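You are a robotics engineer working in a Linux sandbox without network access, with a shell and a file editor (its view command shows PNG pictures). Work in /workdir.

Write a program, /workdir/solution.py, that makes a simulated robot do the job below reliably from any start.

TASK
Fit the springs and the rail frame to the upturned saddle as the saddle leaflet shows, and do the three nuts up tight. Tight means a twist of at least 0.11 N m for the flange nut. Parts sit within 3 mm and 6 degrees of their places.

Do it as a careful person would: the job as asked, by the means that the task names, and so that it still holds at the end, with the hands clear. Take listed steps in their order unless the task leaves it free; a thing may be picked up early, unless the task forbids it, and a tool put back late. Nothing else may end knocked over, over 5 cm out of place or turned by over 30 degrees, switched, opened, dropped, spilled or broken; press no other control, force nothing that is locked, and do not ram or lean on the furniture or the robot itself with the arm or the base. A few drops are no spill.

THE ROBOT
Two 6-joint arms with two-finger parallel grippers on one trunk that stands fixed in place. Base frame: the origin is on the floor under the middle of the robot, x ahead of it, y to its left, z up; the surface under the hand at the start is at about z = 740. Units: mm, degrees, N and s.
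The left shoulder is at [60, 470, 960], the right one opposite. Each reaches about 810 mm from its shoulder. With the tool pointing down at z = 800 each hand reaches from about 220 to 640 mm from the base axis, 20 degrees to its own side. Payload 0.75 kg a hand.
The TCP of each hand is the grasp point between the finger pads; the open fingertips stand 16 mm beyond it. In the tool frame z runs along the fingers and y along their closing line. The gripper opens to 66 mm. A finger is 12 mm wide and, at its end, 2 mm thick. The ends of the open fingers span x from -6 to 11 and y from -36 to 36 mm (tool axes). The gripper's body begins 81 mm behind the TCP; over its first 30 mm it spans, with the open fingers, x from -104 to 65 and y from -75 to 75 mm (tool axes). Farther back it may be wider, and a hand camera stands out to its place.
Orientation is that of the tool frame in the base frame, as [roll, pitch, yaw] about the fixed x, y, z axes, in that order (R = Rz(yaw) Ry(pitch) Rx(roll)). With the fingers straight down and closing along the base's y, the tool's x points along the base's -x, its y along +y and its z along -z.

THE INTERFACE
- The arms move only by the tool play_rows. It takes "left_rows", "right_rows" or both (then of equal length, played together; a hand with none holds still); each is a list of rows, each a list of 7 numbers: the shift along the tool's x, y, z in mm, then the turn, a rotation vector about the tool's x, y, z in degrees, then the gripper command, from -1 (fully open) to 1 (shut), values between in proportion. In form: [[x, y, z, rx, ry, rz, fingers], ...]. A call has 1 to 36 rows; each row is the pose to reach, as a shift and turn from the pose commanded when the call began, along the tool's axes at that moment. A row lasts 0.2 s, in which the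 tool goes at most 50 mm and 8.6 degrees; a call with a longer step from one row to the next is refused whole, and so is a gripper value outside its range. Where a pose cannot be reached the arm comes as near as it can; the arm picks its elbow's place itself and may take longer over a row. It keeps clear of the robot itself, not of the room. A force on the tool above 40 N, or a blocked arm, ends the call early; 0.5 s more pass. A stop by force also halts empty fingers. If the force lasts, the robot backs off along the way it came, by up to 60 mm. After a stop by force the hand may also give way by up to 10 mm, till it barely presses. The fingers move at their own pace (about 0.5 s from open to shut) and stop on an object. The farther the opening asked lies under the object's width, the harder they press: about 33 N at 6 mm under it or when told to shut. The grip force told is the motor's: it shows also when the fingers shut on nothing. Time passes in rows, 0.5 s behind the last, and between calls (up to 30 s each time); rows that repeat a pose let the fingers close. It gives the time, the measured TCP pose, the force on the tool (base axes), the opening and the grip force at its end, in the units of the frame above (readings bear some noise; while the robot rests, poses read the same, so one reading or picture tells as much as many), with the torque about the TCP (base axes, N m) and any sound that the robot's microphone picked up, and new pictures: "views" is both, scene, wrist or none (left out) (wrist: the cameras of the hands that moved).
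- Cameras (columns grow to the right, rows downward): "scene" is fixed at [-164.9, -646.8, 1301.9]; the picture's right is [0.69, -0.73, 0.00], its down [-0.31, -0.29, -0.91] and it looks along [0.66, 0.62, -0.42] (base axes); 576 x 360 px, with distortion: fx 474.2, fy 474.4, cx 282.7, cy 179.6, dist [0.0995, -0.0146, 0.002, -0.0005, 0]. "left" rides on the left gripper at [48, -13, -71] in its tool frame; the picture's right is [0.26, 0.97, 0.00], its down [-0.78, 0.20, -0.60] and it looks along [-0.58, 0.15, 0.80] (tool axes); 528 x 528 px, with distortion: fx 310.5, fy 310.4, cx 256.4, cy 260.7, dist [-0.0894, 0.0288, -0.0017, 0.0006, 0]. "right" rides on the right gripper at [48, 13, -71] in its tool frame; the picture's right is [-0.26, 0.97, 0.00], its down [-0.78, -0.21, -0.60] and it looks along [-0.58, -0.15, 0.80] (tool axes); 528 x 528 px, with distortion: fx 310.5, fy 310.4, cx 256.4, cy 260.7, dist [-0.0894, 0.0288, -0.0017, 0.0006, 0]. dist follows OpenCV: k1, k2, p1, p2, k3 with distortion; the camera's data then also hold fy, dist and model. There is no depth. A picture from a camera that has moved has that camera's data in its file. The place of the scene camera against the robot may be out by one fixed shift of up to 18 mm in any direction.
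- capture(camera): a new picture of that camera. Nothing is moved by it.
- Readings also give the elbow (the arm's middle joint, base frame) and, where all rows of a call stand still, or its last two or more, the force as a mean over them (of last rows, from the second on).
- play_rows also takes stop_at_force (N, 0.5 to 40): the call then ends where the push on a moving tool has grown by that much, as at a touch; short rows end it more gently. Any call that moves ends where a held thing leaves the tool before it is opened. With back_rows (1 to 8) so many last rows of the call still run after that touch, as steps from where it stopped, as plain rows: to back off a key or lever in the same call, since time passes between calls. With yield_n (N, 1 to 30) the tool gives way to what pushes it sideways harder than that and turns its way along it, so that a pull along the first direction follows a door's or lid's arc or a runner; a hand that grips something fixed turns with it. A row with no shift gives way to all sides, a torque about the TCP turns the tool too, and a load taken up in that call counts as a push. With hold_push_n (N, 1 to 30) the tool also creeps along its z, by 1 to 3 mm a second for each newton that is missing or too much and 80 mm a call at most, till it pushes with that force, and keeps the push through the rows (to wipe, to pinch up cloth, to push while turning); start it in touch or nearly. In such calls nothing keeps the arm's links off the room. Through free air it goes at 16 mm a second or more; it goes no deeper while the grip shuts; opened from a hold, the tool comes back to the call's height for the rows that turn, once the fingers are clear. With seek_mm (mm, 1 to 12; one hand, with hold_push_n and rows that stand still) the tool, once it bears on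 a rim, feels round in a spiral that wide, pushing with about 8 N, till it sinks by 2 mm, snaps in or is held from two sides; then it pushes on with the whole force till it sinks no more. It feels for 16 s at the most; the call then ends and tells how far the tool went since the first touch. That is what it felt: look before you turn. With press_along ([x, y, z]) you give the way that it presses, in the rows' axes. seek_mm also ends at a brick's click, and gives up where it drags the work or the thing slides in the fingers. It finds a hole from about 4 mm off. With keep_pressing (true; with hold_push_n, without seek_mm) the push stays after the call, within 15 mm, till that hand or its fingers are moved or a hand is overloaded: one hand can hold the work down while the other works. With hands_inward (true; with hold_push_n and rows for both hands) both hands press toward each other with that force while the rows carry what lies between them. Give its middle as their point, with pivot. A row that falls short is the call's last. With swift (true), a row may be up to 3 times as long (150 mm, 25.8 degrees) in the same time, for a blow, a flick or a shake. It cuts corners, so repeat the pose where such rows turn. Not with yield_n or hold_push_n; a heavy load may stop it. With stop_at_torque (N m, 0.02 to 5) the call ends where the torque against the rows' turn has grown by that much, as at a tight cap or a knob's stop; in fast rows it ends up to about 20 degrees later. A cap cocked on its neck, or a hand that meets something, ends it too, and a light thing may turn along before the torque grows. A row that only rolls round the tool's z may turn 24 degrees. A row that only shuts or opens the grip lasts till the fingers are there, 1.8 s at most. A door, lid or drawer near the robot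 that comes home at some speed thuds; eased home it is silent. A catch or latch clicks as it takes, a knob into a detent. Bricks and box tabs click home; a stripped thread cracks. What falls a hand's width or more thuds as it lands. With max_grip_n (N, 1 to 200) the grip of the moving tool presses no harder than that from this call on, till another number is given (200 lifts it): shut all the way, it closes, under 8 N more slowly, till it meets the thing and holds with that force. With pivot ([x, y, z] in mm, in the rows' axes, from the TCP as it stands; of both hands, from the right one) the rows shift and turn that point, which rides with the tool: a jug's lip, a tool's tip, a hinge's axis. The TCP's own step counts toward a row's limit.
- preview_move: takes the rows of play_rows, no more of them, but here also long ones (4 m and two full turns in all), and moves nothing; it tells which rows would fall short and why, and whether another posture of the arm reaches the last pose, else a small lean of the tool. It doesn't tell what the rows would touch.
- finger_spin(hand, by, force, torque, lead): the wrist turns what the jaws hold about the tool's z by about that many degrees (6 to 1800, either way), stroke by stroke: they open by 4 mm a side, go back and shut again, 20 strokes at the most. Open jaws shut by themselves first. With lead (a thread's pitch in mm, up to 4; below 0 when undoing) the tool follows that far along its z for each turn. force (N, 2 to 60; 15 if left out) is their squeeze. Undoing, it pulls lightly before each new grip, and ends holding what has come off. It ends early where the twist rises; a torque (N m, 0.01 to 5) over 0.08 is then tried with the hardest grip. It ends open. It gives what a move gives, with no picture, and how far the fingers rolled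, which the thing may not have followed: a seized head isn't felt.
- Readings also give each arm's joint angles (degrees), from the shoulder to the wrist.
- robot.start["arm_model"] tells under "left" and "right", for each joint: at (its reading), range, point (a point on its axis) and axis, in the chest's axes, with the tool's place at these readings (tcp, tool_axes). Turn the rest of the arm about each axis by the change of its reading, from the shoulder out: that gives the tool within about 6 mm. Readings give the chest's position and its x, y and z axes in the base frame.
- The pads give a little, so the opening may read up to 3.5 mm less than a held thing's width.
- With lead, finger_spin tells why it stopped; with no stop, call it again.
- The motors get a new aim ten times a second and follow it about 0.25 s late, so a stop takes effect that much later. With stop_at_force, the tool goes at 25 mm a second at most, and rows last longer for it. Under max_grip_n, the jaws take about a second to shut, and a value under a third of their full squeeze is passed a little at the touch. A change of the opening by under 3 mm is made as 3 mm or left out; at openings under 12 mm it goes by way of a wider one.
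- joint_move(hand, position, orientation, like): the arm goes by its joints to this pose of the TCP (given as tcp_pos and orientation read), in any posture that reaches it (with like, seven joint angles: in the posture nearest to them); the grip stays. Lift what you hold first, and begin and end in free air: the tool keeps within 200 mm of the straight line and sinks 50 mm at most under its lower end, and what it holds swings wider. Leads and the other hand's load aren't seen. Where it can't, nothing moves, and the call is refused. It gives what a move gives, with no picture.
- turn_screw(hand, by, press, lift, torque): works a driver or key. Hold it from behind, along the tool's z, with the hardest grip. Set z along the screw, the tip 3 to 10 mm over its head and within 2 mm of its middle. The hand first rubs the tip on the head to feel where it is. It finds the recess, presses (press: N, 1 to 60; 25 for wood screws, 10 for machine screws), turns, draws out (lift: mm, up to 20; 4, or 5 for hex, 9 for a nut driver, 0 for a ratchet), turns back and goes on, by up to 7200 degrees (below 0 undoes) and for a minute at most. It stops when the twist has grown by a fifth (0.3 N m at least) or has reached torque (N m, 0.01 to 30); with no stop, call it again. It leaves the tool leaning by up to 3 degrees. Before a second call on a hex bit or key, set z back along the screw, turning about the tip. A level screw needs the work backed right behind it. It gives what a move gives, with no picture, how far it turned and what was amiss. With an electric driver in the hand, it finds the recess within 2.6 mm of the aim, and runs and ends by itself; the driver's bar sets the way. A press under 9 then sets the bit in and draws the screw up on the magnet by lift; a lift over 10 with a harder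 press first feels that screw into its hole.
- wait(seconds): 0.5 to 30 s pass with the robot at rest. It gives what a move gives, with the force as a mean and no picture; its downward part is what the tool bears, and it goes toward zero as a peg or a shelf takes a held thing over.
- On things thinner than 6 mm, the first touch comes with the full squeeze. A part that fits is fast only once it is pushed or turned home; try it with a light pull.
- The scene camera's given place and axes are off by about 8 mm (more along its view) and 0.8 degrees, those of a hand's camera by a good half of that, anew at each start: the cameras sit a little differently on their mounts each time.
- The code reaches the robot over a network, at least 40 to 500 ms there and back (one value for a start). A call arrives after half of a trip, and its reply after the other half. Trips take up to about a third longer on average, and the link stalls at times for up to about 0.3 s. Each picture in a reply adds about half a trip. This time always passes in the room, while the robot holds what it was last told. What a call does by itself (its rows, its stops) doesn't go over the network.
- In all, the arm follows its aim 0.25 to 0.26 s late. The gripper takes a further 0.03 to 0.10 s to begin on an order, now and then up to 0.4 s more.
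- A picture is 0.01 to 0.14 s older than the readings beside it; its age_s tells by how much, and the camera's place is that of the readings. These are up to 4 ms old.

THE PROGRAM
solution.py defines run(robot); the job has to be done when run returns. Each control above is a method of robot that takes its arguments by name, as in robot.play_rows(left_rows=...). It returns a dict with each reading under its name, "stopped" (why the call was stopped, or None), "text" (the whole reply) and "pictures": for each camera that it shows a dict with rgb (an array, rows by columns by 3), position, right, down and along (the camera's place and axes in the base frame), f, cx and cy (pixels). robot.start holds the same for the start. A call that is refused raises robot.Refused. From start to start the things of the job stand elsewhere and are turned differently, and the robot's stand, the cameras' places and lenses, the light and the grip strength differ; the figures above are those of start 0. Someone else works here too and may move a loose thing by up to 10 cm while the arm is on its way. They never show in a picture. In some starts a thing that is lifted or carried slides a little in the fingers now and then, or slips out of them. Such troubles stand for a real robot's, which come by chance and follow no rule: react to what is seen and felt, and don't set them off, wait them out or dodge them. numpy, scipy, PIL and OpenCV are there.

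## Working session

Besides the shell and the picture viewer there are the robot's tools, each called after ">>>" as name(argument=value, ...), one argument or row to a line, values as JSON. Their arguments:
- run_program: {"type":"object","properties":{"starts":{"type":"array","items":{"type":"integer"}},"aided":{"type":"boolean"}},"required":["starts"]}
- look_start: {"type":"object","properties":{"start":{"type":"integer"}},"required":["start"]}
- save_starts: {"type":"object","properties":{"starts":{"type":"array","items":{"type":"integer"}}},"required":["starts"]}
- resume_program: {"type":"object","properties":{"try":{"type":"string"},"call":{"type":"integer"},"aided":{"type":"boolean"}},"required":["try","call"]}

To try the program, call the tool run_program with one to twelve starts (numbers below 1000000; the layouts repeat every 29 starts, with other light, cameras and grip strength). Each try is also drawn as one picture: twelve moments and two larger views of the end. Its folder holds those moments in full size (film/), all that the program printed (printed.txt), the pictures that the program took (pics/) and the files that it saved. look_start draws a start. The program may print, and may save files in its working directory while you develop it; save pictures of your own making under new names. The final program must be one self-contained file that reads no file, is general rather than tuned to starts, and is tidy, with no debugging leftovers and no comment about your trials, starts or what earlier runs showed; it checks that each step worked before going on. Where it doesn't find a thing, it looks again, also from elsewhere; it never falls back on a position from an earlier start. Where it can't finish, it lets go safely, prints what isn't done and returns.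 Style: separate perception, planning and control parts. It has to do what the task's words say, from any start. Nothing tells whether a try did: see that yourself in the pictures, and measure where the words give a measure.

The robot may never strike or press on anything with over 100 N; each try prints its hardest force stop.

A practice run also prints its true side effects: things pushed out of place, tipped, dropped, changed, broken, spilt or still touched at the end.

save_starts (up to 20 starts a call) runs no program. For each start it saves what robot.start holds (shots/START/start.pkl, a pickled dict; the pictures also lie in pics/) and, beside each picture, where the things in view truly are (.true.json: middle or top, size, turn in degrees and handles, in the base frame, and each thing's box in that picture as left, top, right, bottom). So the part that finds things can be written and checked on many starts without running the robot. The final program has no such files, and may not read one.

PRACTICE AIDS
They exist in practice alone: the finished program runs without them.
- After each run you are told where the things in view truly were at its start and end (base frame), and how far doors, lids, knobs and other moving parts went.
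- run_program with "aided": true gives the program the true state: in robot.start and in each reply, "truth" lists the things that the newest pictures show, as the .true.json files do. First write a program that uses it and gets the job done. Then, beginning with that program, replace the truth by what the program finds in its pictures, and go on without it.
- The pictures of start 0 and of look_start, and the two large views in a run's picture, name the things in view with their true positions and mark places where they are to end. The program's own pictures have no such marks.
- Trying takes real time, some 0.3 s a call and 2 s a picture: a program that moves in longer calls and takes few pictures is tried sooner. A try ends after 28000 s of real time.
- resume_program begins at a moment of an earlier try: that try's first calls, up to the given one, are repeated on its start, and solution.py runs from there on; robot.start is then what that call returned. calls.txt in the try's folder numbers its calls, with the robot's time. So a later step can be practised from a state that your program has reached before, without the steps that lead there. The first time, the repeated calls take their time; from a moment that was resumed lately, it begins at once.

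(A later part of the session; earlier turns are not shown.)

>>> run_program(
  starts=[276,288,289,290,291,292,293,294,295,296,297,298],
)

```text
start 276: the program ran to its end; ended at 1145 s after 421 calls; force stops 0; side effects: none; picture: runs/050_start276/film.png
truly, at the start (base frame, mm): spring cup middle [385.0, 200.0, 761.0], turned -90.0 degrees; spring cup middle [385.0, 340.0, 757.0], turned -90.0 degrees; large coil spring middle [305.0, 354.0, 770.0], turned -154.0 degrees; spring cup middle [460.0, 200.0, 761.0], turned -90.0 degrees; spring cup middle [460.0, 340.0, 757.0], turned -90.0 degrees; large coil spring middle [396.0, 407.0, 770.0], turned 119.0 degrees; small nose spring middle [593.0, 99.0, 769.0], turned -2.0 degrees; rail frame middle [440.0, -241.0, 782.0], turned -90.0 degrees; cross brace middle [550.0, 295.0, 760.0], turned -90.0 degrees; flange nut middle [555.0, -167.0, 762.0], turned -90.0 degrees; flange nut middle [555.0, -229.0, 762.0], turned -90.0 degrees; flange nut middle [555.0, -291.0, 762.0], turned -90.0 degrees; saddle top middle [455.0, 15.0, 805.0], turned -90.0 degrees; saddle board middle [480.0, 10.0, 764.0], turned -90.0 degrees
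truly, at the end (base frame, mm): spring cup middle [396.0, 91.0, 776.0], turned -77.0 degrees; spring cup middle [516.0, 87.0, 833.0], turned 163.0 degrees; large coil spring middle [395.0, 92.0, 805.0], turned -170.0 degrees; spring cup middle [516.0, 88.0, 776.0], turned -2.0 degrees; spring cup middle [396.0, 92.0, 833.0], turned -120.0 degrees; large coil spring middle [515.0, 88.0, 805.0], turned 15.0 degrees; small nose spring middle [451.0, -80.0, 792.0], turned 12.0 degrees; rail frame middle [453.0, 4.0, 837.0], turned -92.0 degrees; cross brace middle [455.0, 90.0, 843.0], turned -2.0 degrees; flange nut middle [516.0, 88.0, 851.0], turned 162.0 degrees; flange nut middle [451.0, -80.0, 821.0], turned -140.0 degrees; flange nut middle [396.0, 92.0, 851.0], turned -115.0 degrees; cage nut middle [590.0, -515.0, 761.0], turned -90.0 degrees; cage nut middle [590.0, -580.0, 761.0], turned -90.0 degrees; saddle top middle [454.0, 14.0, 805.0], turned -92.0 degrees; dust shield middle [655.0, -515.0, 759.0], turned -90.0 degrees
The flange nut on the far stud is tight: the twist reads 0.30 N m.
The flange nut on the near stud is tight: the twist reads 0.27 N m.
The flange nut on the nose stud is tight: the twist reads 0.30 N m.
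The saddle is assembled and its three nuts are tight.

start 288: the program ran to its end; ended at 1042 s after 354 calls; force stops 0; side effects: none; picture: runs/050_start288/film.png
truly, at the start (base frame, mm): spring cup middle [335.0, 50.0, 761.0], turned -90.0 degrees; spring cup middle [335.0, 190.0, 757.0], turned -90.0 degrees; large coil spring middle [567.0, 41.0, 779.0], turned -96.0 degrees; spring cup middle [410.0, 50.0, 761.0], turned -90.0 degrees; spring cup middle [410.0, 190.0, 757.0], turned -90.0 degrees; large coil spring middle [281.0, 38.0, 779.0], turned 95.0 degrees; small nose spring middle [368.0, 257.0, 760.0], turned 13.0 degrees; rail frame middle [344.0, -433.0, 764.0], turned -121.0 degrees; cross brace middle [500.0, 145.0, 760.0], turned -90.0 degrees; flange nut middle [505.0, -317.0, 762.0], turned -90.0 degrees; flange nut middle [505.0, -379.0, 762.0], turned -90.0 degrees; flange nut middle [505.0, -441.0, 762.0], turned -90.0 degrees; saddle top middle [405.0, -135.0, 805.0], turned -90.0 degrees; saddle board middle [430.0, -140.0, 764.0], turned -90.0 degrees
truly, at the end (base frame, mm): spring cup middle [342.0, -60.0, 776.0], turned 47.0 degrees; spring cup middle [342.0, -60.0, 833.0], turned -45.0 degrees; large coil spring middle [342.0, -59.0, 805.0], turned -110.0 degrees; spring cup middle [462.0, -60.0, 776.0], turned -137.0 degrees; spring cup middle [462.0, -60.0, 833.0], turned -150.0 degrees; large coil spring middle [462.0, -60.0, 805.0], turned 80.0 degrees; small nose spring middle [403.0, -230.0, 792.0], turned -46.0 degrees; rail frame middle [402.0, -145.0, 837.0], turned -90.0 degrees; cross brace middle [402.0, -59.0, 843.0], turned 0.0 degrees; flange nut middle [403.0, -230.0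, 821.0], turned -111.0 degrees; saddle board middle [429.0, -141.0, 764.0], turned -90.0 degrees; saddle top middle [403.0, -135.0, 805.0], turned -90.0 degrees; saddle leaflet middle [700.0, -415.0, 873.0], turned -90.0 degrees; cage nut middle [540.0, -665.0, 761.0], turned -90.0 degrees
The flange nut on the far stud is tight: the twist reads 0.28 N m.
The flange nut on the near stud is tight: the twist reads 0.26 N m.
The flange nut on the nose stud is tight: the twist reads 0.28 N m.
The saddle is assembled and its three nuts are tight.

start 289: the program ran to its end; ended at 1098 s after 384 calls; force stops 0; side effects: none; picture: runs/050_start289/film.png
truly, at the start (base frame, mm): spring cup middle [385.0, 100.0, 761.0], turned -90.0 degrees; spring cup middle [385.0, 240.0, 757.0], turned -90.0 degrees; large coil spring middle [307.0, 289.0, 774.0], turned 74.0 degrees; spring cup middle [460.0, 100.0, 761.0], turned -90.0 degrees; spring cup middle [460.0, 240.0, 757.0], turned -90.0 degrees; large coil spring middle [601.0, 124.0, 779.0], turned 167.0 degrees; small nose spring middle [332.0, 188.0, 769.0], turned -75.0 degrees; rail frame middle [411.0, -353.0, 764.0], turned -176.0 degrees; cross brace middle [550.0, 195.0, 760.0], turned -90.0 degrees; flange nut middle [555.0, -267.0, 762.0], turned -90.0 degrees; flange nut middle [555.0, -329.0, 762.0], turned -90.0 degrees; flange nut middle [555.0, -391.0, 762.0], turned -90.0 degrees; saddle top middle [455.0, -85.0, 805.0], turned -90.0 degrees; saddle board middle [480.0, -90.0, 764.0], turned -90.0 degrees
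truly, at the end (base frame, mm): spring cup middle [515.0, -10.0, 776.0], turned -122.0 degrees; spring cup middle [395.0, -8.0, 833.0], turned -166.0 degrees; large coil spring middle [394.0, -8.0, 805.0], turned -27.0 degrees; spring cup middle [395.0, -8.0, 776.0], turned -77.0 degrees; spring cup middle [515.0, -11.0, 833.0], turned -165.0 degrees; large coil spring middle [514.0, -10.0, 805.0], turned 136.0 degrees; small nose spring middle [451.0, -179.0, 792.0], turned -65.0 degrees; rail frame middle [453.0, -95.0, 837.0], turned -91.0 degrees; cross brace middle [454.0, -9.0, 843.0], turned -1.0 degrees; flange nut middle [452.0, -179.0, 821.0], turned -82.0 degrees; flange nut middle [515.0, -10.0, 851.0], turned -136.0 degrees; flange nut middle [395.0, -8.0, 851.0], turned -158.0 degrees; saddle board middle [480.0, -90.0, 764.0], turned -90.0 degrees; saddle top middle [454.0, -85.0, 805.0], turned -91.0 degrees
Setback: the flange nut on the nose stud is not seen in its place.
The flange nut on the far stud is tight: the twist reads 0.27 N m.
The flange nut on the near stud is tight: the twist reads 0.29 N m.
The flange nut on the nose stud is tight: the twist reads 0.40 N m.
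The saddle is assembled and its three nuts are tight.

start 290: the program ran to its end; ended at 1087 s after 352 calls; force stops 0; side effects: none; picture: runs/050_start290/film.png
truly, at the start (base frame, mm): spring cup middle [385.0, 200.0, 761.0], turned -90.0 degrees; spring cup middle [385.0, 340.0, 757.0], turned -90.0 degrees; large coil spring middle [301.0, 238.0, 770.0], turned 24.0 degrees; spring cup middle [460.0, 200.0, 761.0], turned -90.0 degrees; spring cup middle [460.0, 340.0, 757.0], turned -90.0 degrees; large coil spring middle [596.0, 147.0, 779.0], turned -131.0 degrees; small nose spring middle [609.0, -37.0, 769.0], turned -138.0 degrees; rail frame middle [400.0, -257.0, 764.0], turned 131.0 degrees; cross brace middle [550.0, 295.0, 760.0], turned -90.0 degrees; flange nut middle [555.0, -167.0, 762.0], turned -90.0 degrees; flange nut middle [555.0, -229.0, 762.0], turned -90.0 degrees; flange nut middle [555.0, -291.0, 762.0], turned -90.0 degrees; saddle top middle [455.0, 15.0, 805.0], turned -90.0 degrees; saddle board middle [480.0, 10.0, 764.0], turned -90.0 degrees
truly, at the end (base frame, mm): spring cup middle [393.0, 92.0, 776.0], turned -75.0 degrees; spring cup middle [513.0, 90.0, 833.0], turned 166.0 degrees; large coil spring middle [512.0, 91.0, 805.0], turned -45.0 degrees; spring cup middle [513.0, 90.0, 776.0], turned -74.0 degrees; spring cup middle [393.0, 92.0, 833.0], turned -121.0 degrees; large coil spring middle [392.0, 93.0, 805.0], turned -147.0 degrees; small nose spring middle [451.0, -78.0, 792.0], turned -179.0 degrees; rail frame middle [452.0, 6.0, 837.0], turned -91.0 degrees; cross brace middle [453.0, 92.0, 843.0], turned -1.0 degrees; flange nut middle [513.0, 90.0, 851.0],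 turned 140.0 degrees; flange nut middle [451.0, -79.0, 821.0], turned -82.0 degrees; flange nut middle [393.0, 92.0, 851.0], turned 151.0 degrees; cage nut middle [590.0, -515.0, 761.0], turned -90.0 degrees; cage nut middle [590.0, -580.0, 761.0], turned -90.0 degrees; saddle top middle [452.0, 16.0, 805.0], turned -91.0 degrees
The flange nut on the far stud is tight: the twist reads 0.28 N m.
The flange nut on the near stud is tight: the twist reads 0.29 N m.
The flange nut on the nose stud is tight: the twist reads 0.36 N m.
The saddle is assembled and its three nuts are tight.

start 291: the program ran to its end; ended at 3465 s after 1480 calls; force stops 0; side effects: none; picture: runs/050_start291/film.png
truly, at the start (base frame, mm): spring cup middle [385.0, 100.0, 761.0], turned -90.0 degrees; spring cup middle [385.0, 240.0, 757.0], turned -90.0 degrees; large coil spring middle [307.0, -73.0, 770.0], turned -26.0 degrees; spring cup middle [460.0, 100.0, 761.0], turned -90.0 degrees; spring cup middle [460.0, 240.0, 757.0], turned -90.0 degrees; large coil spring middle [499.0, 168.0, 779.0], turned 99.0 degrees; small nose spring middle [308.0, 179.0, 760.0], turned 61.0 degrees; rail frame middle [365.0, -362.0, 763.0], turned -75.0 degrees; cross brace middle [550.0, 195.0, 760.0], turned -90.0 degrees; flange nut middle [555.0, -267.0, 762.0], turned -90.0 degrees; flange nut middle [555.0, -329.0, 762.0], turned -90.0 degrees; flange nut middle [555.0, -391.0, 762.0], turned -90.0 degrees; saddle top middle [455.0, -85.0, 805.0], turned -90.0 degrees; saddle board middle [480.0, -90.0, 764.0], turned -90.0 degrees
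truly, at the end (base frame, mm): spring cup middle [520.0, -10.0, 776.0], turned -123.0 degrees; spring cup middle [401.0, -6.0, 833.0], turned -167.0 degrees; large coil spring middle [520.0, -10.0, 805.0], turned -89.0 degrees; spring cup middle [521.0, -10.0, 833.0], turned -46.0 degrees; large coil spring middle [401.0, -6.0, 805.0], turned 67.0 degrees; small nose spring middle [454.0, -178.0, 792.0], turned -15.0 degrees; rail frame middle [458.0, -94.0, 837.0], turned -92.0 degrees; cross brace middle [461.0, -7.0, 844.0], turned -2.0 degrees; flange nut middle [454.0, -177.0, 829.0], turned -92.0 degrees; saddle board middle [483.0, -89.0, 764.0], turned -90.0 degrees; saddle top middle [458.0, -83.0, 805.0], turned -92.0 degrees
Setback: a flange nut does not come tight.
Setback: a flange nut does not come tight.
Setback: a flange nut does not come tight.
Setback: a flange nut does not come tight.
Setback: a flange nut does not come tight.
Setback: a flange nut does not come tight.
Setback: a flange nut does not come tight.
Setback: a flange nut does not come tight.
Not done: the flange nut on the far stud is not tight; the flange nut on the near stud is not tight; the flange nut on the nose stud is not tight.

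start 292: the program ran to its end; ended at 1171 s after 421 calls; force stops 0; side effects: none; picture: runs/050_start292/film.png
truly, at the start (base frame, mm): spring cup middle [385.0, 100.0, 761.0], turned -90.0 degrees; spring cup middle [385.0, 240.0, 757.0], turned -90.0 degrees; large coil spring middle [310.0, 68.0, 770.0], turned -90.0 degrees; spring cup middle [460.0, 100.0, 761.0], turned -90.0 degrees; spring cup middle [460.0, 240.0, 757.0], turned -90.0 degrees; large coil spring middle [460.0, 170.0, 779.0], turned -90.0 degrees; small nose spring middle [348.0, 297.0, 760.0], turned 52.0 degrees; rail frame middle [393.0, -383.0, 764.0], turned -86.0 degrees; cross brace middle [550.0, 195.0, 760.0], turned -90.0 degrees; flange nut middle [555.0, -267.0, 762.0], turned -90.0 degrees; flange nut middle [555.0, -329.0, 762.0], turned -90.0 degrees; flange nut middle [555.0, -391.0, 762.0], turned -90.0 degrees; saddle top middle [455.0, -85.0, 805.0], turned -90.0 degrees; saddle board middle [480.0, -90.0, 764.0], turned -90.0 degrees
truly, at the end (base frame, mm): spring cup middle [513.0, -9.0, 776.0], turned -104.0 degrees; spring cup middle [393.0, -9.0, 833.0], turned -150.0 degrees; large coil spring middle [512.0, -9.0, 805.0], turned -92.0 degrees; spring cup middle [393.0, -9.0, 776.0], turned -45.0 degrees; spring cup middle [513.0, -9.0, 833.0], turned -165.0 degrees; large coil spring middle [393.0, -9.0, 805.0], turned -120.0 degrees; small nose spring middle [453.0, -179.0, 792.0], turned -36.0 degrees; rail frame middle [453.0, -95.0, 837.0], turned -90.0 degrees; cross brace middle [453.0, -8.0, 843.0], turned 0.0 degrees; flange nut middle [393.0, -9.0, 851.0], turned -150.0 degrees; flange nut middle [513.0, -9.0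, 851.0], turned -115.0 degrees; flange nut middle [453.0, -179.0, 821.0], turned -35.0 degrees; saddle board middle [480.0, -90.0, 764.0], turned -90.0 degrees; saddle top middle [453.0, -85.0, 805.0], turned -90.0 degrees
The flange nut on the far stud is tight: the twist reads 0.27 N m.
The flange nut on the near stud is tight: the twist reads 0.28 N m.
The flange nut on the nose stud is tight: the twist reads 0.33 N m.
The saddle is assembled and its three nuts are tight.

start 293: the program ran to its end; ended at 1274 s after 386 calls; force stops 0; side effects: none; picture: runs/050_start293/film.png
truly, at the start (base frame, mm): spring cup middle [385.0, 250.0, 761.0], turned -90.0 degrees; spring cup middle [385.0, 390.0, 757.0], turned -90.0 degrees; large coil spring middle [313.0, 443.0, 770.0], turned 91.0 degrees; spring cup middle [460.0, 250.0, 761.0], turned -90.0 degrees; spring cup middle [460.0, 390.0, 757.0], turned -90.0 degrees; large coil spring middle [460.0, 320.0, 779.0], turned -90.0 degrees; small nose spring middle [301.0, 27.0, 751.0], turned -90.0 degrees; rail frame middle [425.0, -199.0, 773.0], turned -98.0 degrees; cross brace middle [550.0, 345.0, 760.0], turned -90.0 degrees; flange nut middle [555.0, -117.0, 762.0], turned -90.0 degrees; flange nut middle [555.0, -179.0, 762.0], turned -90.0 degrees; flange nut middle [555.0, -241.0, 762.0], turned -90.0 degrees; saddle top middle [455.0, 65.0, 805.0], turned -90.0 degrees; saddle board middle [480.0, 60.0, 764.0], turned -90.0 degrees
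truly, at the end (base frame, mm): spring cup middle [395.0, 142.0, 776.0], turned -88.0 degrees; spring cup middle [514.0, 144.0, 833.0], turned -120.0 degrees; large coil spring middle [394.0, 142.0, 805.0], turned 47.0 degrees; spring cup middle [514.0, 144.0, 776.0], turned 1.0 degrees; spring cup middle [394.0, 142.0, 833.0], turned -143.0 degrees; large coil spring middle [514.0, 144.0, 805.0], turned -103.0 degrees; rail frame middle [455.0, 57.0, 837.0], turned -89.0 degrees; cross brace middle [454.0, 144.0, 843.0], turned 1.0 degrees; flange nut middle [514.0, 144.0, 851.0], turned 179.0 degrees; flange nut middle [394.0, 142.0, 851.0], turned 160.0 degrees; cage nut middle [590.0, -465.0, 761.0], turned -90.0 degrees; saddle top middle [455.0, 68.0, 805.0], turned -89.0 degrees; dust shield middle [655.0, -465.0, 759.0], turned -90.0 degrees; saddle board middle [480.0, 62.0, 764.0], turned -90.0 degrees
The flange nut on the far stud is tight: the twist reads 0.27 N m.
The flange nut on the near stud is tight: the twist reads 0.25 N m.
The flange nut on the nose stud is tight: the twist reads 0.31 N m.
The saddle is assembled and its three nuts are tight.

start 294: the program ran to its end; ended at 1513 s after 475 calls; force stops 0; side effects: none; picture: runs/050_start294/film.png
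truly, at the start (base frame, mm): spring cup middle [385.0, 100.0, 761.0], turned -90.0 degrees; spring cup middle [385.0, 240.0, 757.0], turned -90.0 degrees; large coil spring middle [305.0, 63.0, 770.0], turned -152.0 degrees; spring cup middle [460.0, 100.0, 761.0], turned -90.0 degrees; spring cup middle [460.0, 240.0, 757.0], turned -90.0 degrees; large coil spring middle [460.0, 170.0, 779.0], turned -90.0 degrees; small nose spring middle [621.0, -160.0, 769.0], turned -157.0 degrees; rail frame middle [399.0, -333.0, 764.0], turned -174.0 degrees; cross brace middle [550.0, 195.0, 760.0], turned -90.0 degrees; flange nut middle [555.0, -267.0, 762.0], turned -90.0 degrees; flange nut middle [555.0, -329.0, 762.0], turned -90.0 degrees; flange nut middle [555.0, -391.0, 762.0], turned -90.0 degrees; saddle top middle [455.0, -85.0, 805.0], turned -90.0 degrees; saddle board middle [480.0, -90.0, 764.0], turned -90.0 degrees; saddle leaflet middle [750.0, -365.0, 873.0], turned -90.0 degrees; folded orange t-shirt middle [775.0, 192.0, 771.0], turned -89.0 degrees
truly, at the end (base frame, mm): spring cup middle [515.0, -9.0, 776.0], turned -122.0 degrees; spring cup middle [394.0, -8.0, 833.0], turned -47.0 degrees; large coil spring middle [514.0, -10.0, 805.0], turned 163.0 degrees; spring cup middle [395.0, -8.0, 776.0], turned -45.0 degrees; spring cup middle [514.0, -9.0, 833.0], turned -36.0 degrees; large coil spring middle [395.0, -8.0, 805.0], turned -105.0 degrees; small nose spring middle [454.0, -178.0, 792.0], turned -145.0 degrees; rail frame middle [454.0, -95.0, 837.0], turned -90.0 degrees; cross brace middle [454.0, -8.0, 843.0], turned 0.0 degrees; flange nut middle [515.0, -9.0, 851.0], turned -125.0 degrees; flange nut middle [395.0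, -8.0, 851.0], turned 158.0 degrees; saddle board middle [481.0, -90.0, 764.0], turned -90.0 degrees; saddle top middle [455.0, -84.0, 805.0], turned -90.0 degrees; cage nut middle [590.0, -615.0, 761.0], turned -90.0 degrees
Setback: the nose spring is not where it was.
Setback: the left arm was stopped on its way (stopped in row 6 (left hand): the held thing left the tool; the commanded pose is now the measured one).
The flange nut on the far stud is tight: the twist reads 0.26 N m.
The flange nut on the near stud is tight: the twist reads 0.25 N m.
The flange nut on the nose stud is tight: the twist reads 0.29 N m.
The saddle is assembled and its three nuts are tight.

start 295: the program ran to its end; ended at 1383 s after 465 calls; force stops 0; side effects: none; picture: runs/050_start295/film.png
truly, at the start (base frame, mm): spring cup middle [435.0, 250.0, 761.0], turned -90.0 degrees; spring cup middle [435.0, 390.0, 757.0], turned -90.0 degrees; large coil spring middle [356.0, 142.0, 770.0], turned 74.0 degrees; spring cup middle [510.0, 250.0, 761.0], turned -90.0 degrees; spring cup middle [510.0, 390.0, 757.0], turned -90.0 degrees; large coil spring middle [493.0, 458.0, 770.0], turned 64.0 degrees; small nose spring middle [655.0, 104.0, 769.0], turned 84.0 degrees; rail frame middle [459.0, -209.0, 763.0], turned 48.0 degrees; cross brace middle [600.0, 345.0, 760.0], turned -90.0 degrees; flange nut middle [605.0, -117.0, 762.0], turned -90.0 degrees; flange nut middle [605.0, -179.0, 762.0], turned -90.0 degrees; flange nut middle [605.0, -241.0, 762.0], turned -90.0 degrees; saddle top middle [505.0, 65.0, 805.0], turned -90.0 degrees; saddle board middle [530.0, 60.0, 764.0], turned -90.0 degrees
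truly, at the end (base frame, mm): spring cup middle [441.0, 139.0, 776.0], turned -89.0 degrees; spring cup middle [561.0, 139.0, 833.0], turned -164.0 degrees; large coil spring middle [561.0, 139.0, 805.0], turned 59.0 degrees; spring cup middle [561.0, 139.0, 776.0], turned -14.0 degrees; spring cup middle [441.0, 138.0, 833.0], turned -118.0 degrees; large coil spring middle [441.0, 138.0, 805.0], turned 21.0 degrees; rail frame middle [501.0, 53.0, 837.0], turned -90.0 degrees; cross brace middle [501.0, 139.0, 843.0], turned 0.0 degrees; flange nut middle [441.0, 139.0, 851.0], turned 179.0 degrees; cage nut middle [640.0, -465.0, 761.0], turned -90.0 degrees; saddle top middle [502.0, 63.0, 805.0], turned -90.0 degrees; cage nut middle [640.0, -530.0, 761.0], turned -90.0 degrees
The flange nut on the far stud is tight: the twist reads 0.27 N m.
The flange nut on the near stud is tight: the twist reads 0.29 N m.
The flange nut on the nose stud is tight: the twist reads 0.28 N m.
The saddle is assembled and its three nuts are tight.

start 296: the program ran to its end; ended at 1403 s after 364 calls; force stops 0; side effects: sd spring is still touched; picture: runs/050_start296/film.png
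truly, at the start (base frame, mm): spring cup middle [385.0, 100.0, 761.0], turned -90.0 degrees; spring cup middle [385.0, 240.0, 757.0], turned -90.0 degrees; large coil spring middle [304.0, -56.0, 770.0], turned -98.0 degrees; spring cup middle [460.0, 100.0, 761.0], turned -90.0 degrees; spring cup middle [460.0, 240.0, 757.0], turned -90.0 degrees; large coil spring middle [300.0, 142.0, 770.0], turned -4.0 degrees; small nose spring middle [327.0, 301.0, 760.0], turned -116.0 degrees; rail frame middle [396.0, -323.0, 762.0], turned 16.0 degrees; cross brace middle [550.0, 195.0, 760.0], turned -90.0 degrees; flange nut middle [555.0, -267.0, 762.0], turned -90.0 degrees; flange nut middle [555.0, -329.0, 762.0], turned -90.0 degrees; flange nut middle [555.0, -391.0, 762.0], turned -90.0 degrees; saddle top middle [455.0, -85.0, 805.0], turned -90.0 degrees; saddle board middle [480.0, -90.0, 764.0], turned -90.0 degrees
truly, at the end (base frame, mm): spring cup middle [515.0, -11.0, 776.0], turned -120.0 degrees; spring cup middle [385.0, 240.0, 757.0], turned -90.0 degrees; spring cup middle [394.0, -11.0, 776.0], turned -77.0 degrees; spring cup middle [460.0, 240.0, 757.0], turned -90.0 degrees; large coil spring middle [515.0, -12.0, 805.0], turned -23.0 degrees; rail frame middle [396.0, -323.0, 762.0], turned 16.0 degrees; cross brace middle [550.0, 195.0, 760.0], turned -90.0 degrees; flange nut middle [555.0, -267.0, 762.0], turned -90.0 degrees; flange nut middle [555.0, -329.0, 762.0], turned -90.0 degrees; flange nut middle [555.0, -391.0, 762.0], turned -90.0 degrees; saddle board middle [480.0, -90.0, 764.0], turned -90.0 degrees; saddle top middle [454.0, -87.0, 805.0], turned -90.0 degrees
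Setback: the right arm was stopped on its way (stopped in row 6 (right hand): the held thing left the tool; the commanded pose is now the measured one).
Setback: no large spring is found that can be put the right way up.
Setback: the large spring is not held rightly.
Setback: no large spring is found that can be put the right way up.
Setback: no large spring is found that can be put the right way up.
Setback: no large spring is found that can be put the right way up.
Setback: no large spring is found that can be put the right way up.
Setback: no large spring is found that can be put the right way up.
Not done: the large spring on the near stud is not fitted; the upper spring cup on the far stud is not fitted; the upper spring cup on the near stud is not fitted; the nose spring on the nose stud is not fitted; the rail frame is not fitted; the cross brace is not fitted; the flange nut on the far stud is not fitted; the flange nut on the near stud is not fitted; the flange nut on the nose stud is not fitted.

start 297: the program ran to its end; ended at 1386 s after 528 calls; force stops 0; side effects: none; picture: runs/050_start297/film.png
truly, at the start (base frame, mm): spring cup middle [435.0, 200.0, 761.0], turned -90.0 degrees; spring cup middle [435.0, 340.0, 757.0], turned -90.0 degrees; large coil spring middle [435.0, 270.0, 779.0], turned -90.0 degrees; spring cup middle [510.0, 200.0, 761.0], turned -90.0 degrees; spring cup middle [510.0, 340.0, 757.0], turned -90.0 degrees; large coil spring middle [354.0, 223.0, 770.0], turned 103.0 degrees; small nose spring middle [483.0, 258.0, 769.0], turned 170.0 degrees; rail frame middle [482.0, -266.0, 764.0], turned 177.0 degrees; cross brace middle [600.0, 295.0, 760.0], turned -90.0 degrees; flange nut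 middle [605.0, -167.0, 762.0], turned -90.0 degrees; flange nut middle [605.0, -229.0, 762.0], turned -90.0 degrees; flange nut middle [605.0, -291.0, 762.0], turned -90.0 degrees; saddle top middle [505.0, 15.0, 805.0], turned -90.0 degrees; saddle board middle [530.0, 10.0, 764.0], turned -90.0 degrees
truly, at the end (base frame, mm): spring cup middle [442.0, 91.0, 776.0], turned -59.0 degrees; spring cup middle [442.0, 91.0, 833.0], turned -119.0 degrees; large coil spring middle [561.0, 90.0, 805.0], turned -137.0 degrees; spring cup middle [562.0, 90.0, 776.0], turned -30.0 degrees; spring cup middle [562.0, 89.0, 833.0], turned -61.0 degrees; large coil spring middle [442.0, 91.0, 805.0], turned 101.0 degrees; small nose spring middle [502.0, -79.0, 792.0], turned -171.0 degrees; rail frame middle [501.0, 5.0, 837.0], turned -91.0 degrees; cross brace middle [502.0, 91.0, 843.0], turned 0.0 degrees; flange nut middle [501.0, -80.0, 821.0], turned -97.0 degrees; flange nut middle [443.0, 91.0, 851.0], turned -96.0 degrees; flange nut middle [563.0, 90.0, 851.0], turned -179.0 degrees; cage nut middle [640.0, -515.0, 761.0], turned -90.0 degrees
Setback: the flange nut does not go onto its stud.
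The flange nut on the far stud is tight: the twist reads 0.23 N m.
The flange nut on the near stud is tight: the twist reads 0.26 N m.
The flange nut on the nose stud is tight: the twist reads 0.29 N m.
The saddle is assembled and its three nuts are tight.

start 298: the program ran to its end; ended at 1113 s after 379 calls; force stops 0; side effects: none; picture: runs/050_start298/film.png
truly, at the start (base frame, mm): spring cup middle [385.0, 200.0, 761.0], turned -90.0 degrees; spring cup middle [385.0, 340.0, 757.0], turned -90.0 degrees; large coil spring middle [468.0, 401.0, 770.0], turned -83.0 degrees; spring cup middle [460.0, 200.0, 761.0], turned -90.0 degrees; spring cup middle [460.0, 340.0, 757.0], turned -90.0 degrees; large coil spring middle [605.0, 304.0, 779.0], turned 117.0 degrees; small nose spring middle [611.0, 71.0, 769.0], turned -168.0 degrees; rail frame middle [361.0, -266.0, 763.0], turned 84.0 degrees; cross brace middle [550.0, 295.0, 760.0], turned -90.0 degrees; flange nut middle [555.0, -167.0, 762.0], turned -90.0 degrees; flange nut middle [555.0, -229.0, 762.0], turned -90.0 degrees; flange nut middle [555.0, -291.0, 762.0], turned -90.0 degrees; saddle top middle [455.0, 15.0, 805.0], turned -90.0 degrees; saddle board middle [480.0, 10.0, 764.0], turned -90.0 degrees
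truly, at the end (base frame, mm): spring cup middle [393.0, 93.0, 776.0], turned -71.0 degrees; spring cup middle [512.0, 91.0, 833.0], turned -30.0 degrees; large coil spring middle [512.0, 92.0, 805.0], turned -83.0 degrees; spring cup middle [513.0, 91.0, 776.0], turned 0.0 degrees; spring cup middle [393.0, 93.0, 833.0], turned -121.0 degrees; large coil spring middle [392.0, 93.0, 805.0], turned 97.0 degrees; small nose spring middle [451.0, -77.0, 792.0], turned 170.0 degrees; rail frame middle [452.0, 7.0, 837.0], turned -91.0 degrees; cross brace middle [452.0, 93.0, 843.0], turned -1.0 degrees; flange nut middle [513.0, 91.0, 851.0], turned 113.0 degrees; flange nut middle [393.0, 93.0, 851.0], turned 115.0 degrees; flange nut middle [451.0, -78.0, 821.0], turned -95.0 degrees; cage nut middle [590.0, -515.0, 761.0], turned -90.0 degrees; cage nut middle [590.0, -580.0, 761.0], turned -90.0 degrees; saddle top middle [452.0, 17.0, 805.0], turned -91.0 degrees
The flange nut on the far stud is tight: the twist reads 0.27 N m.
The flange nut on the near stud is tight: the twist reads 0.27 N m.
The flange nut on the nose stud is tight: the twist reads 0.32 N m.
The saddle is assembled and its three nuts are tight.
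```

```bash
cd /workdir && cat src/87_nuts.py && cat dev/picsheet.py dev/nutsheet.py; ls runs/050_start291/pics | wc -l; awk '{print $4}' runs/050_start291/calls.txt | uniq -c | head -60
```

```text
# ======================================================================================
# Control: running a nut down its stud and tightening it
# ======================================================================================


class Tightening:
    """Turns a nut in strokes about its stud, taking a fresh grip on its flats for each."""

    SEATED, FIRM, TIGHT = 0.13, 0.18, 0.25      # N m; a reading holds up to 0.1 of the wrist's own friction

    def __init__(self, strokes, nut):
        self.strokes, self.nut, self.arm, self.scene = strokes, nut, strokes.arm, strokes.arm.scene
        tip = min(STUD_TIPS, key=lambda tip: length((tip - nut.place[:3, 3])[:2]))
        self.seat, self.aside, self.yaw, self.prisings = tip[2] - NUT_SEATS, np.zeros(3), strokes.first, 0
        self.twist = 0.0        # the highest reading of the last turns

    def run(self):
        self._approach()
        sweep, turned, misses = self.strokes.first - self.strokes.last, 0.0, 0
        while turned < 12 * 360 and misses < 8:
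            start, careful = self.yaw, self._height < 1.3 * NUT_LEAD
            end = max(self.strokes.last, start - 120) if careful else self.strokes.last
            whole = self._stroke(end, 7.0 if careful else 9.0 + 0.035 * sweep)
            on_flats = NUT_FLATS - 1.5 < self.arm.opening < NUT_FLATS + 3.2
            turned += start - self.yaw
            if on_flats:
                self._nut_turned(start - self.yaw)
            else:
                misses += 1
                self._move_nut(1.5 if self.arm.opening > NUT_FLATS else -1.0, 0)
            if whole and on_flats:
                self._swing_back(look=careful or turned // 200 != (turned - start + self.yaw) // 200)
            else:
                self._withdraw()
                self._approach()
                if not whole and self._tighten():
                    return self._check_height(self._withdraw(look=True))
                misses += not whole
        raise Setback("a flange nut does not come tight")

    # ---- where the nut is

    @property
    def _height(self):
        return self.nut.place[2, 3] - self.seat

    def _move_nut(self, rise, yaw):
        place = self.nut.place
        z = np.clip(place[2, 3] + rise, self.seat, self.seat + NUT_SEATS - NUT_SLIDES + 1)
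        self.nut.place = flat_pose(*place[:2, 3], z, bearing(place[:3, 0]) + yaw)
        self.nut.pose = self.scene.saddle.pose @ self.nut.place

    def _nut_turned(self, angle):
        self._move_nut(-NUT_LEAD * angle / 360, self.yaw + 30 - bearing(self.nut.pose[:3, 0]))

    def _sight(self, picture, yaw_doubt):
        fit = fit_body(self.nut, [picture], self.scene.bodies(but=self.nut), np.diag([0.8, 0.8, 0.5, 0.5, 0.5, yaw_doubt]))
        if fit.share > 0.4:
            twist = twist_between(self.nut.pose, fit.pose)
            self.aside = 0.6 * twist[:3] * (1, 1, 0)
            self._move_nut(0, twist[5])

    def _check_height(self, picture):
        where = self.scene.find_on_saddle(self.nut, [picture])
        if where is not None and where[2, 3] - self.scene.saddle.pose[2, 3] - self.seat > 5.5:
            self._move_nut(where[2, 3] - self.nut.pose[2, 3] - 1.5, 0)
            raise Setback("a flange nut is stuck above its seat")

    def _first_flats(self):
        """The first yaw in the hand's swing at which the fingers lie on two flats."""
        first = self.strokes.first + self.strokes.SPARE
        return first - (first - bearing(self.nut.pose[:3, 0]) - 30) % 60

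    # ---- moves

    def _tool(self, yaw, height=0.0):
        return pinch(self.nut.pose[:3, 3] + self.aside + (self.strokes.DEPTH + height) * Z_AXIS, yaw, self.strokes.pitch)

    def _arc(self, end, rise=0.0):
        shares = np.linspace(0, 1, 2 + int(abs(end - self.yaw) / 4))[1:]
        return [self.arm.joints] + [self.arm.joints_for(self._tool(self.yaw + share * (end - self.yaw), share * rise))
                                    for share in shares]

    def _approach(self):
        arm = self.arm
        arm.grip, self.yaw = grip_for(self.strokes.OPENING), self._first_flats()
        arm.travel(self._tool(self.yaw, 24), 8)
        self._sight(arm.go(self._tool(self.yaw, 11), step=8, look=True), 15.0)
        self.yaw = self._first_flats()
        arm.go(self._tool(self.yaw), step=5)
        self._centre()

    def _centre(self):
        for _ in range(2):
            target = self._tool(self.yaw)
            if length((inverse(target) @ self.arm.tool)[:3, 3] * (1, 0.6, 1)) > 2.3:
                self.arm.go(target, step=5, learn=False)

    def _stroke(self, end, swing_step):
        """Grips and turns. Tells whether the nut gave way all along."""
        middle = (self.yaw + end) / 2
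        whole = self.arm.follow(self._arc(end, -NUT_LEAD * (self.yaw - end) / 360), swing_step=swing_step, opening=0,
                                learn=False, swift=True, stop_at_torque=self.SEATED)
        self.yaw = middle + wrapped(bearing(-self.arm.tool[:3, 0]) - middle)
        self.scene.saddle_touched()
        return whole

    def _swing_back(self, look):
        start = self._first_flats()
        if not self.arm.follow(self._arc(start), swing_step=18, opening=self.strokes.OPENING, look=look, swift=True):
            raise Setback(f"the {self.arm.side} arm was stopped at a flange nut")
        self.yaw = start
        if look:
            self._sight(self.arm.see(), 3.0)
        self._centre()

    def _withdraw(self, look=False):
        self.arm.set_opening(self.strokes.OPENING)
        return self.arm.rise(22, look)

    def _tighten(self):
        """Turns on by small steps. Tells whether the nut is tight.

        It is when the twist is high, or when it prises the hardest grip open: once under a firm twist, or time after time.
        """
        arm, twists, openings = self.arm, [0.0], []
        arm.set_opening(0)
        self.scene.saddle_touched()
        while len(twists) < 20 and self.yaw > self.strokes.last - 6 and abs(arm.opening - NUT_FLATS) < 1.5:
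            arm.turn_on(arm.joints_for(self._tool(self.yaw - 3)) - arm.joints_for(self._tool(self.yaw)))
            self.yaw -= 3
            twists.append(arm.twist)
            openings.append(arm.opening)
            steady, prised = np.mean(twists[-2:]), arm.opening - min(openings)
            self.prisings += arm.opening >= NUT_FLATS + 1.5 and prised > 0.9 and max(twists) > self.SEATED
            if steady > self.TIGHT or (steady > self.FIRM and prised > 0.45) or self.prisings > 3:
                self._nut_turned(0)
                self.twist = max(twists)
                return True
            if len(twists) > 7 and np.mean(twists[-4:]) < 0.06:
                break
        self._nut_turned(3 * len(openings))
        self._withdraw()
        self._approach()
        return False


# sheet.py RUN first last [cols] [size]
import sys, glob, cv2, numpy as np
run, a, b = sys.argv[1], int(sys.argv[2]), int(sys.argv[3]); cols = int(sys.argv[4]) if len(sys.argv)>4 else 5; size=int(sys.argv[5]) if len(sys.argv)>5 else 300
ims=[]
for p in sorted(glob.glob(f'/workdir/runs/{run}/pics/*.png')):
    n=p.split('/')[-1]
    if a<=int(n[:3])<=b:
        im=cv2.resize(cv2.imread(p),(size,size),interpolation=cv2.INTER_AREA); cv2.putText(im,n[:5],(4,18),0,0.6,(0,255,255),2); ims.append(im)
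while len(ims)%cols: ims.append(np.zeros_like(ims[0]))
cv2.imwrite(sys.argv[6] if len(sys.argv)>6 else '/workdir/tmp/a.png',np.vstack([np.hstack(ims[i:i+cols]) for i in range(0,len(ims),cols)]))
# nutsheet.py RUN : the picture after each nut's tightening (long gap in the numbers), cropped
import sys, glob, cv2, numpy as np
rows=[]
for d in sorted(glob.glob(f'/workdir/runs/{sys.argv[1]}_start*')):
    ps=sorted(glob.glob(d+'/pics/*.png')); ns=[int(p.split('/')[-1][:3]) for p in ps]
    last={}
    jm=[int(l.split()[0]) for l in open(d+'/calls.txt') if 'joint_move' in l]
    gaps=sorted([(ns[i]-ns[i-1],i) for i in range(1,len(ns)) if ns[i]>ns[-1]-135],reverse=True)
    pick=sorted([i for g,i in gaps if i!=len(ns)-1][:2]+[len(ns)-1])
    for i in pick:
        im=cv2.imread(ps[i])[60:360,110:410].copy(); im=cv2.resize(im,(250,250),interpolation=cv2.INTER_AREA)
        cv2.putText(im,d[-3:]+' '+ps[i].split('/')[-1][:5],(4,18),0,0.55,(0,255,255),2); rows.append(im)
while len(rows)%6: rows.append(np.zeros_like(rows[0]))
cv2.imwrite('/workdir/tmp/a.png',np.vstack([np.hstack(rows[i:i+6]) for i in range(0,len(rows),6)]))
744
      2 joint_move
      6 play_rows
      1 joint_move
    280 play_rows
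      1 joint_move
     21 play_rows
      1 joint_move
     21 play_rows
      1 joint_move
     16 play_rows
      1 joint_move
     14 play_rows
      1 joint_move
     27 play_rows
      1 joint_move
     14 play_rows
      1 joint_move
     20 play_rows
      1 joint_move
     18 play_rows
      1 joint_move
     24 play_rows
      1 joint_move
     15 play_rows
      1 joint_move
     62 play_rows
      1 joint_move
     25 play_rows
      1 joint_move
     29 play_rows
      1 joint_move
     14 play_rows
      1 joint_move
     16 play_rows
      1 joint_move
     22 play_rows
      1 joint_move
     14 play_rows
      1 joint_move
     20 play_rows
      1 joint_move
     13 play_rows
      1 joint_move
     16 play_rows
      1 joint_move
     14 play_rows
      1 joint_move
     12 play_rows
      1 joint_move
     13 play_rows
      1 joint_move
     17 play_rows
      1 joint_move
     14 play_rows
      1 joint_move
     14 play_rows
      1 joint_move
     19 play_rows
      1 joint_move
     20 play_rows
```

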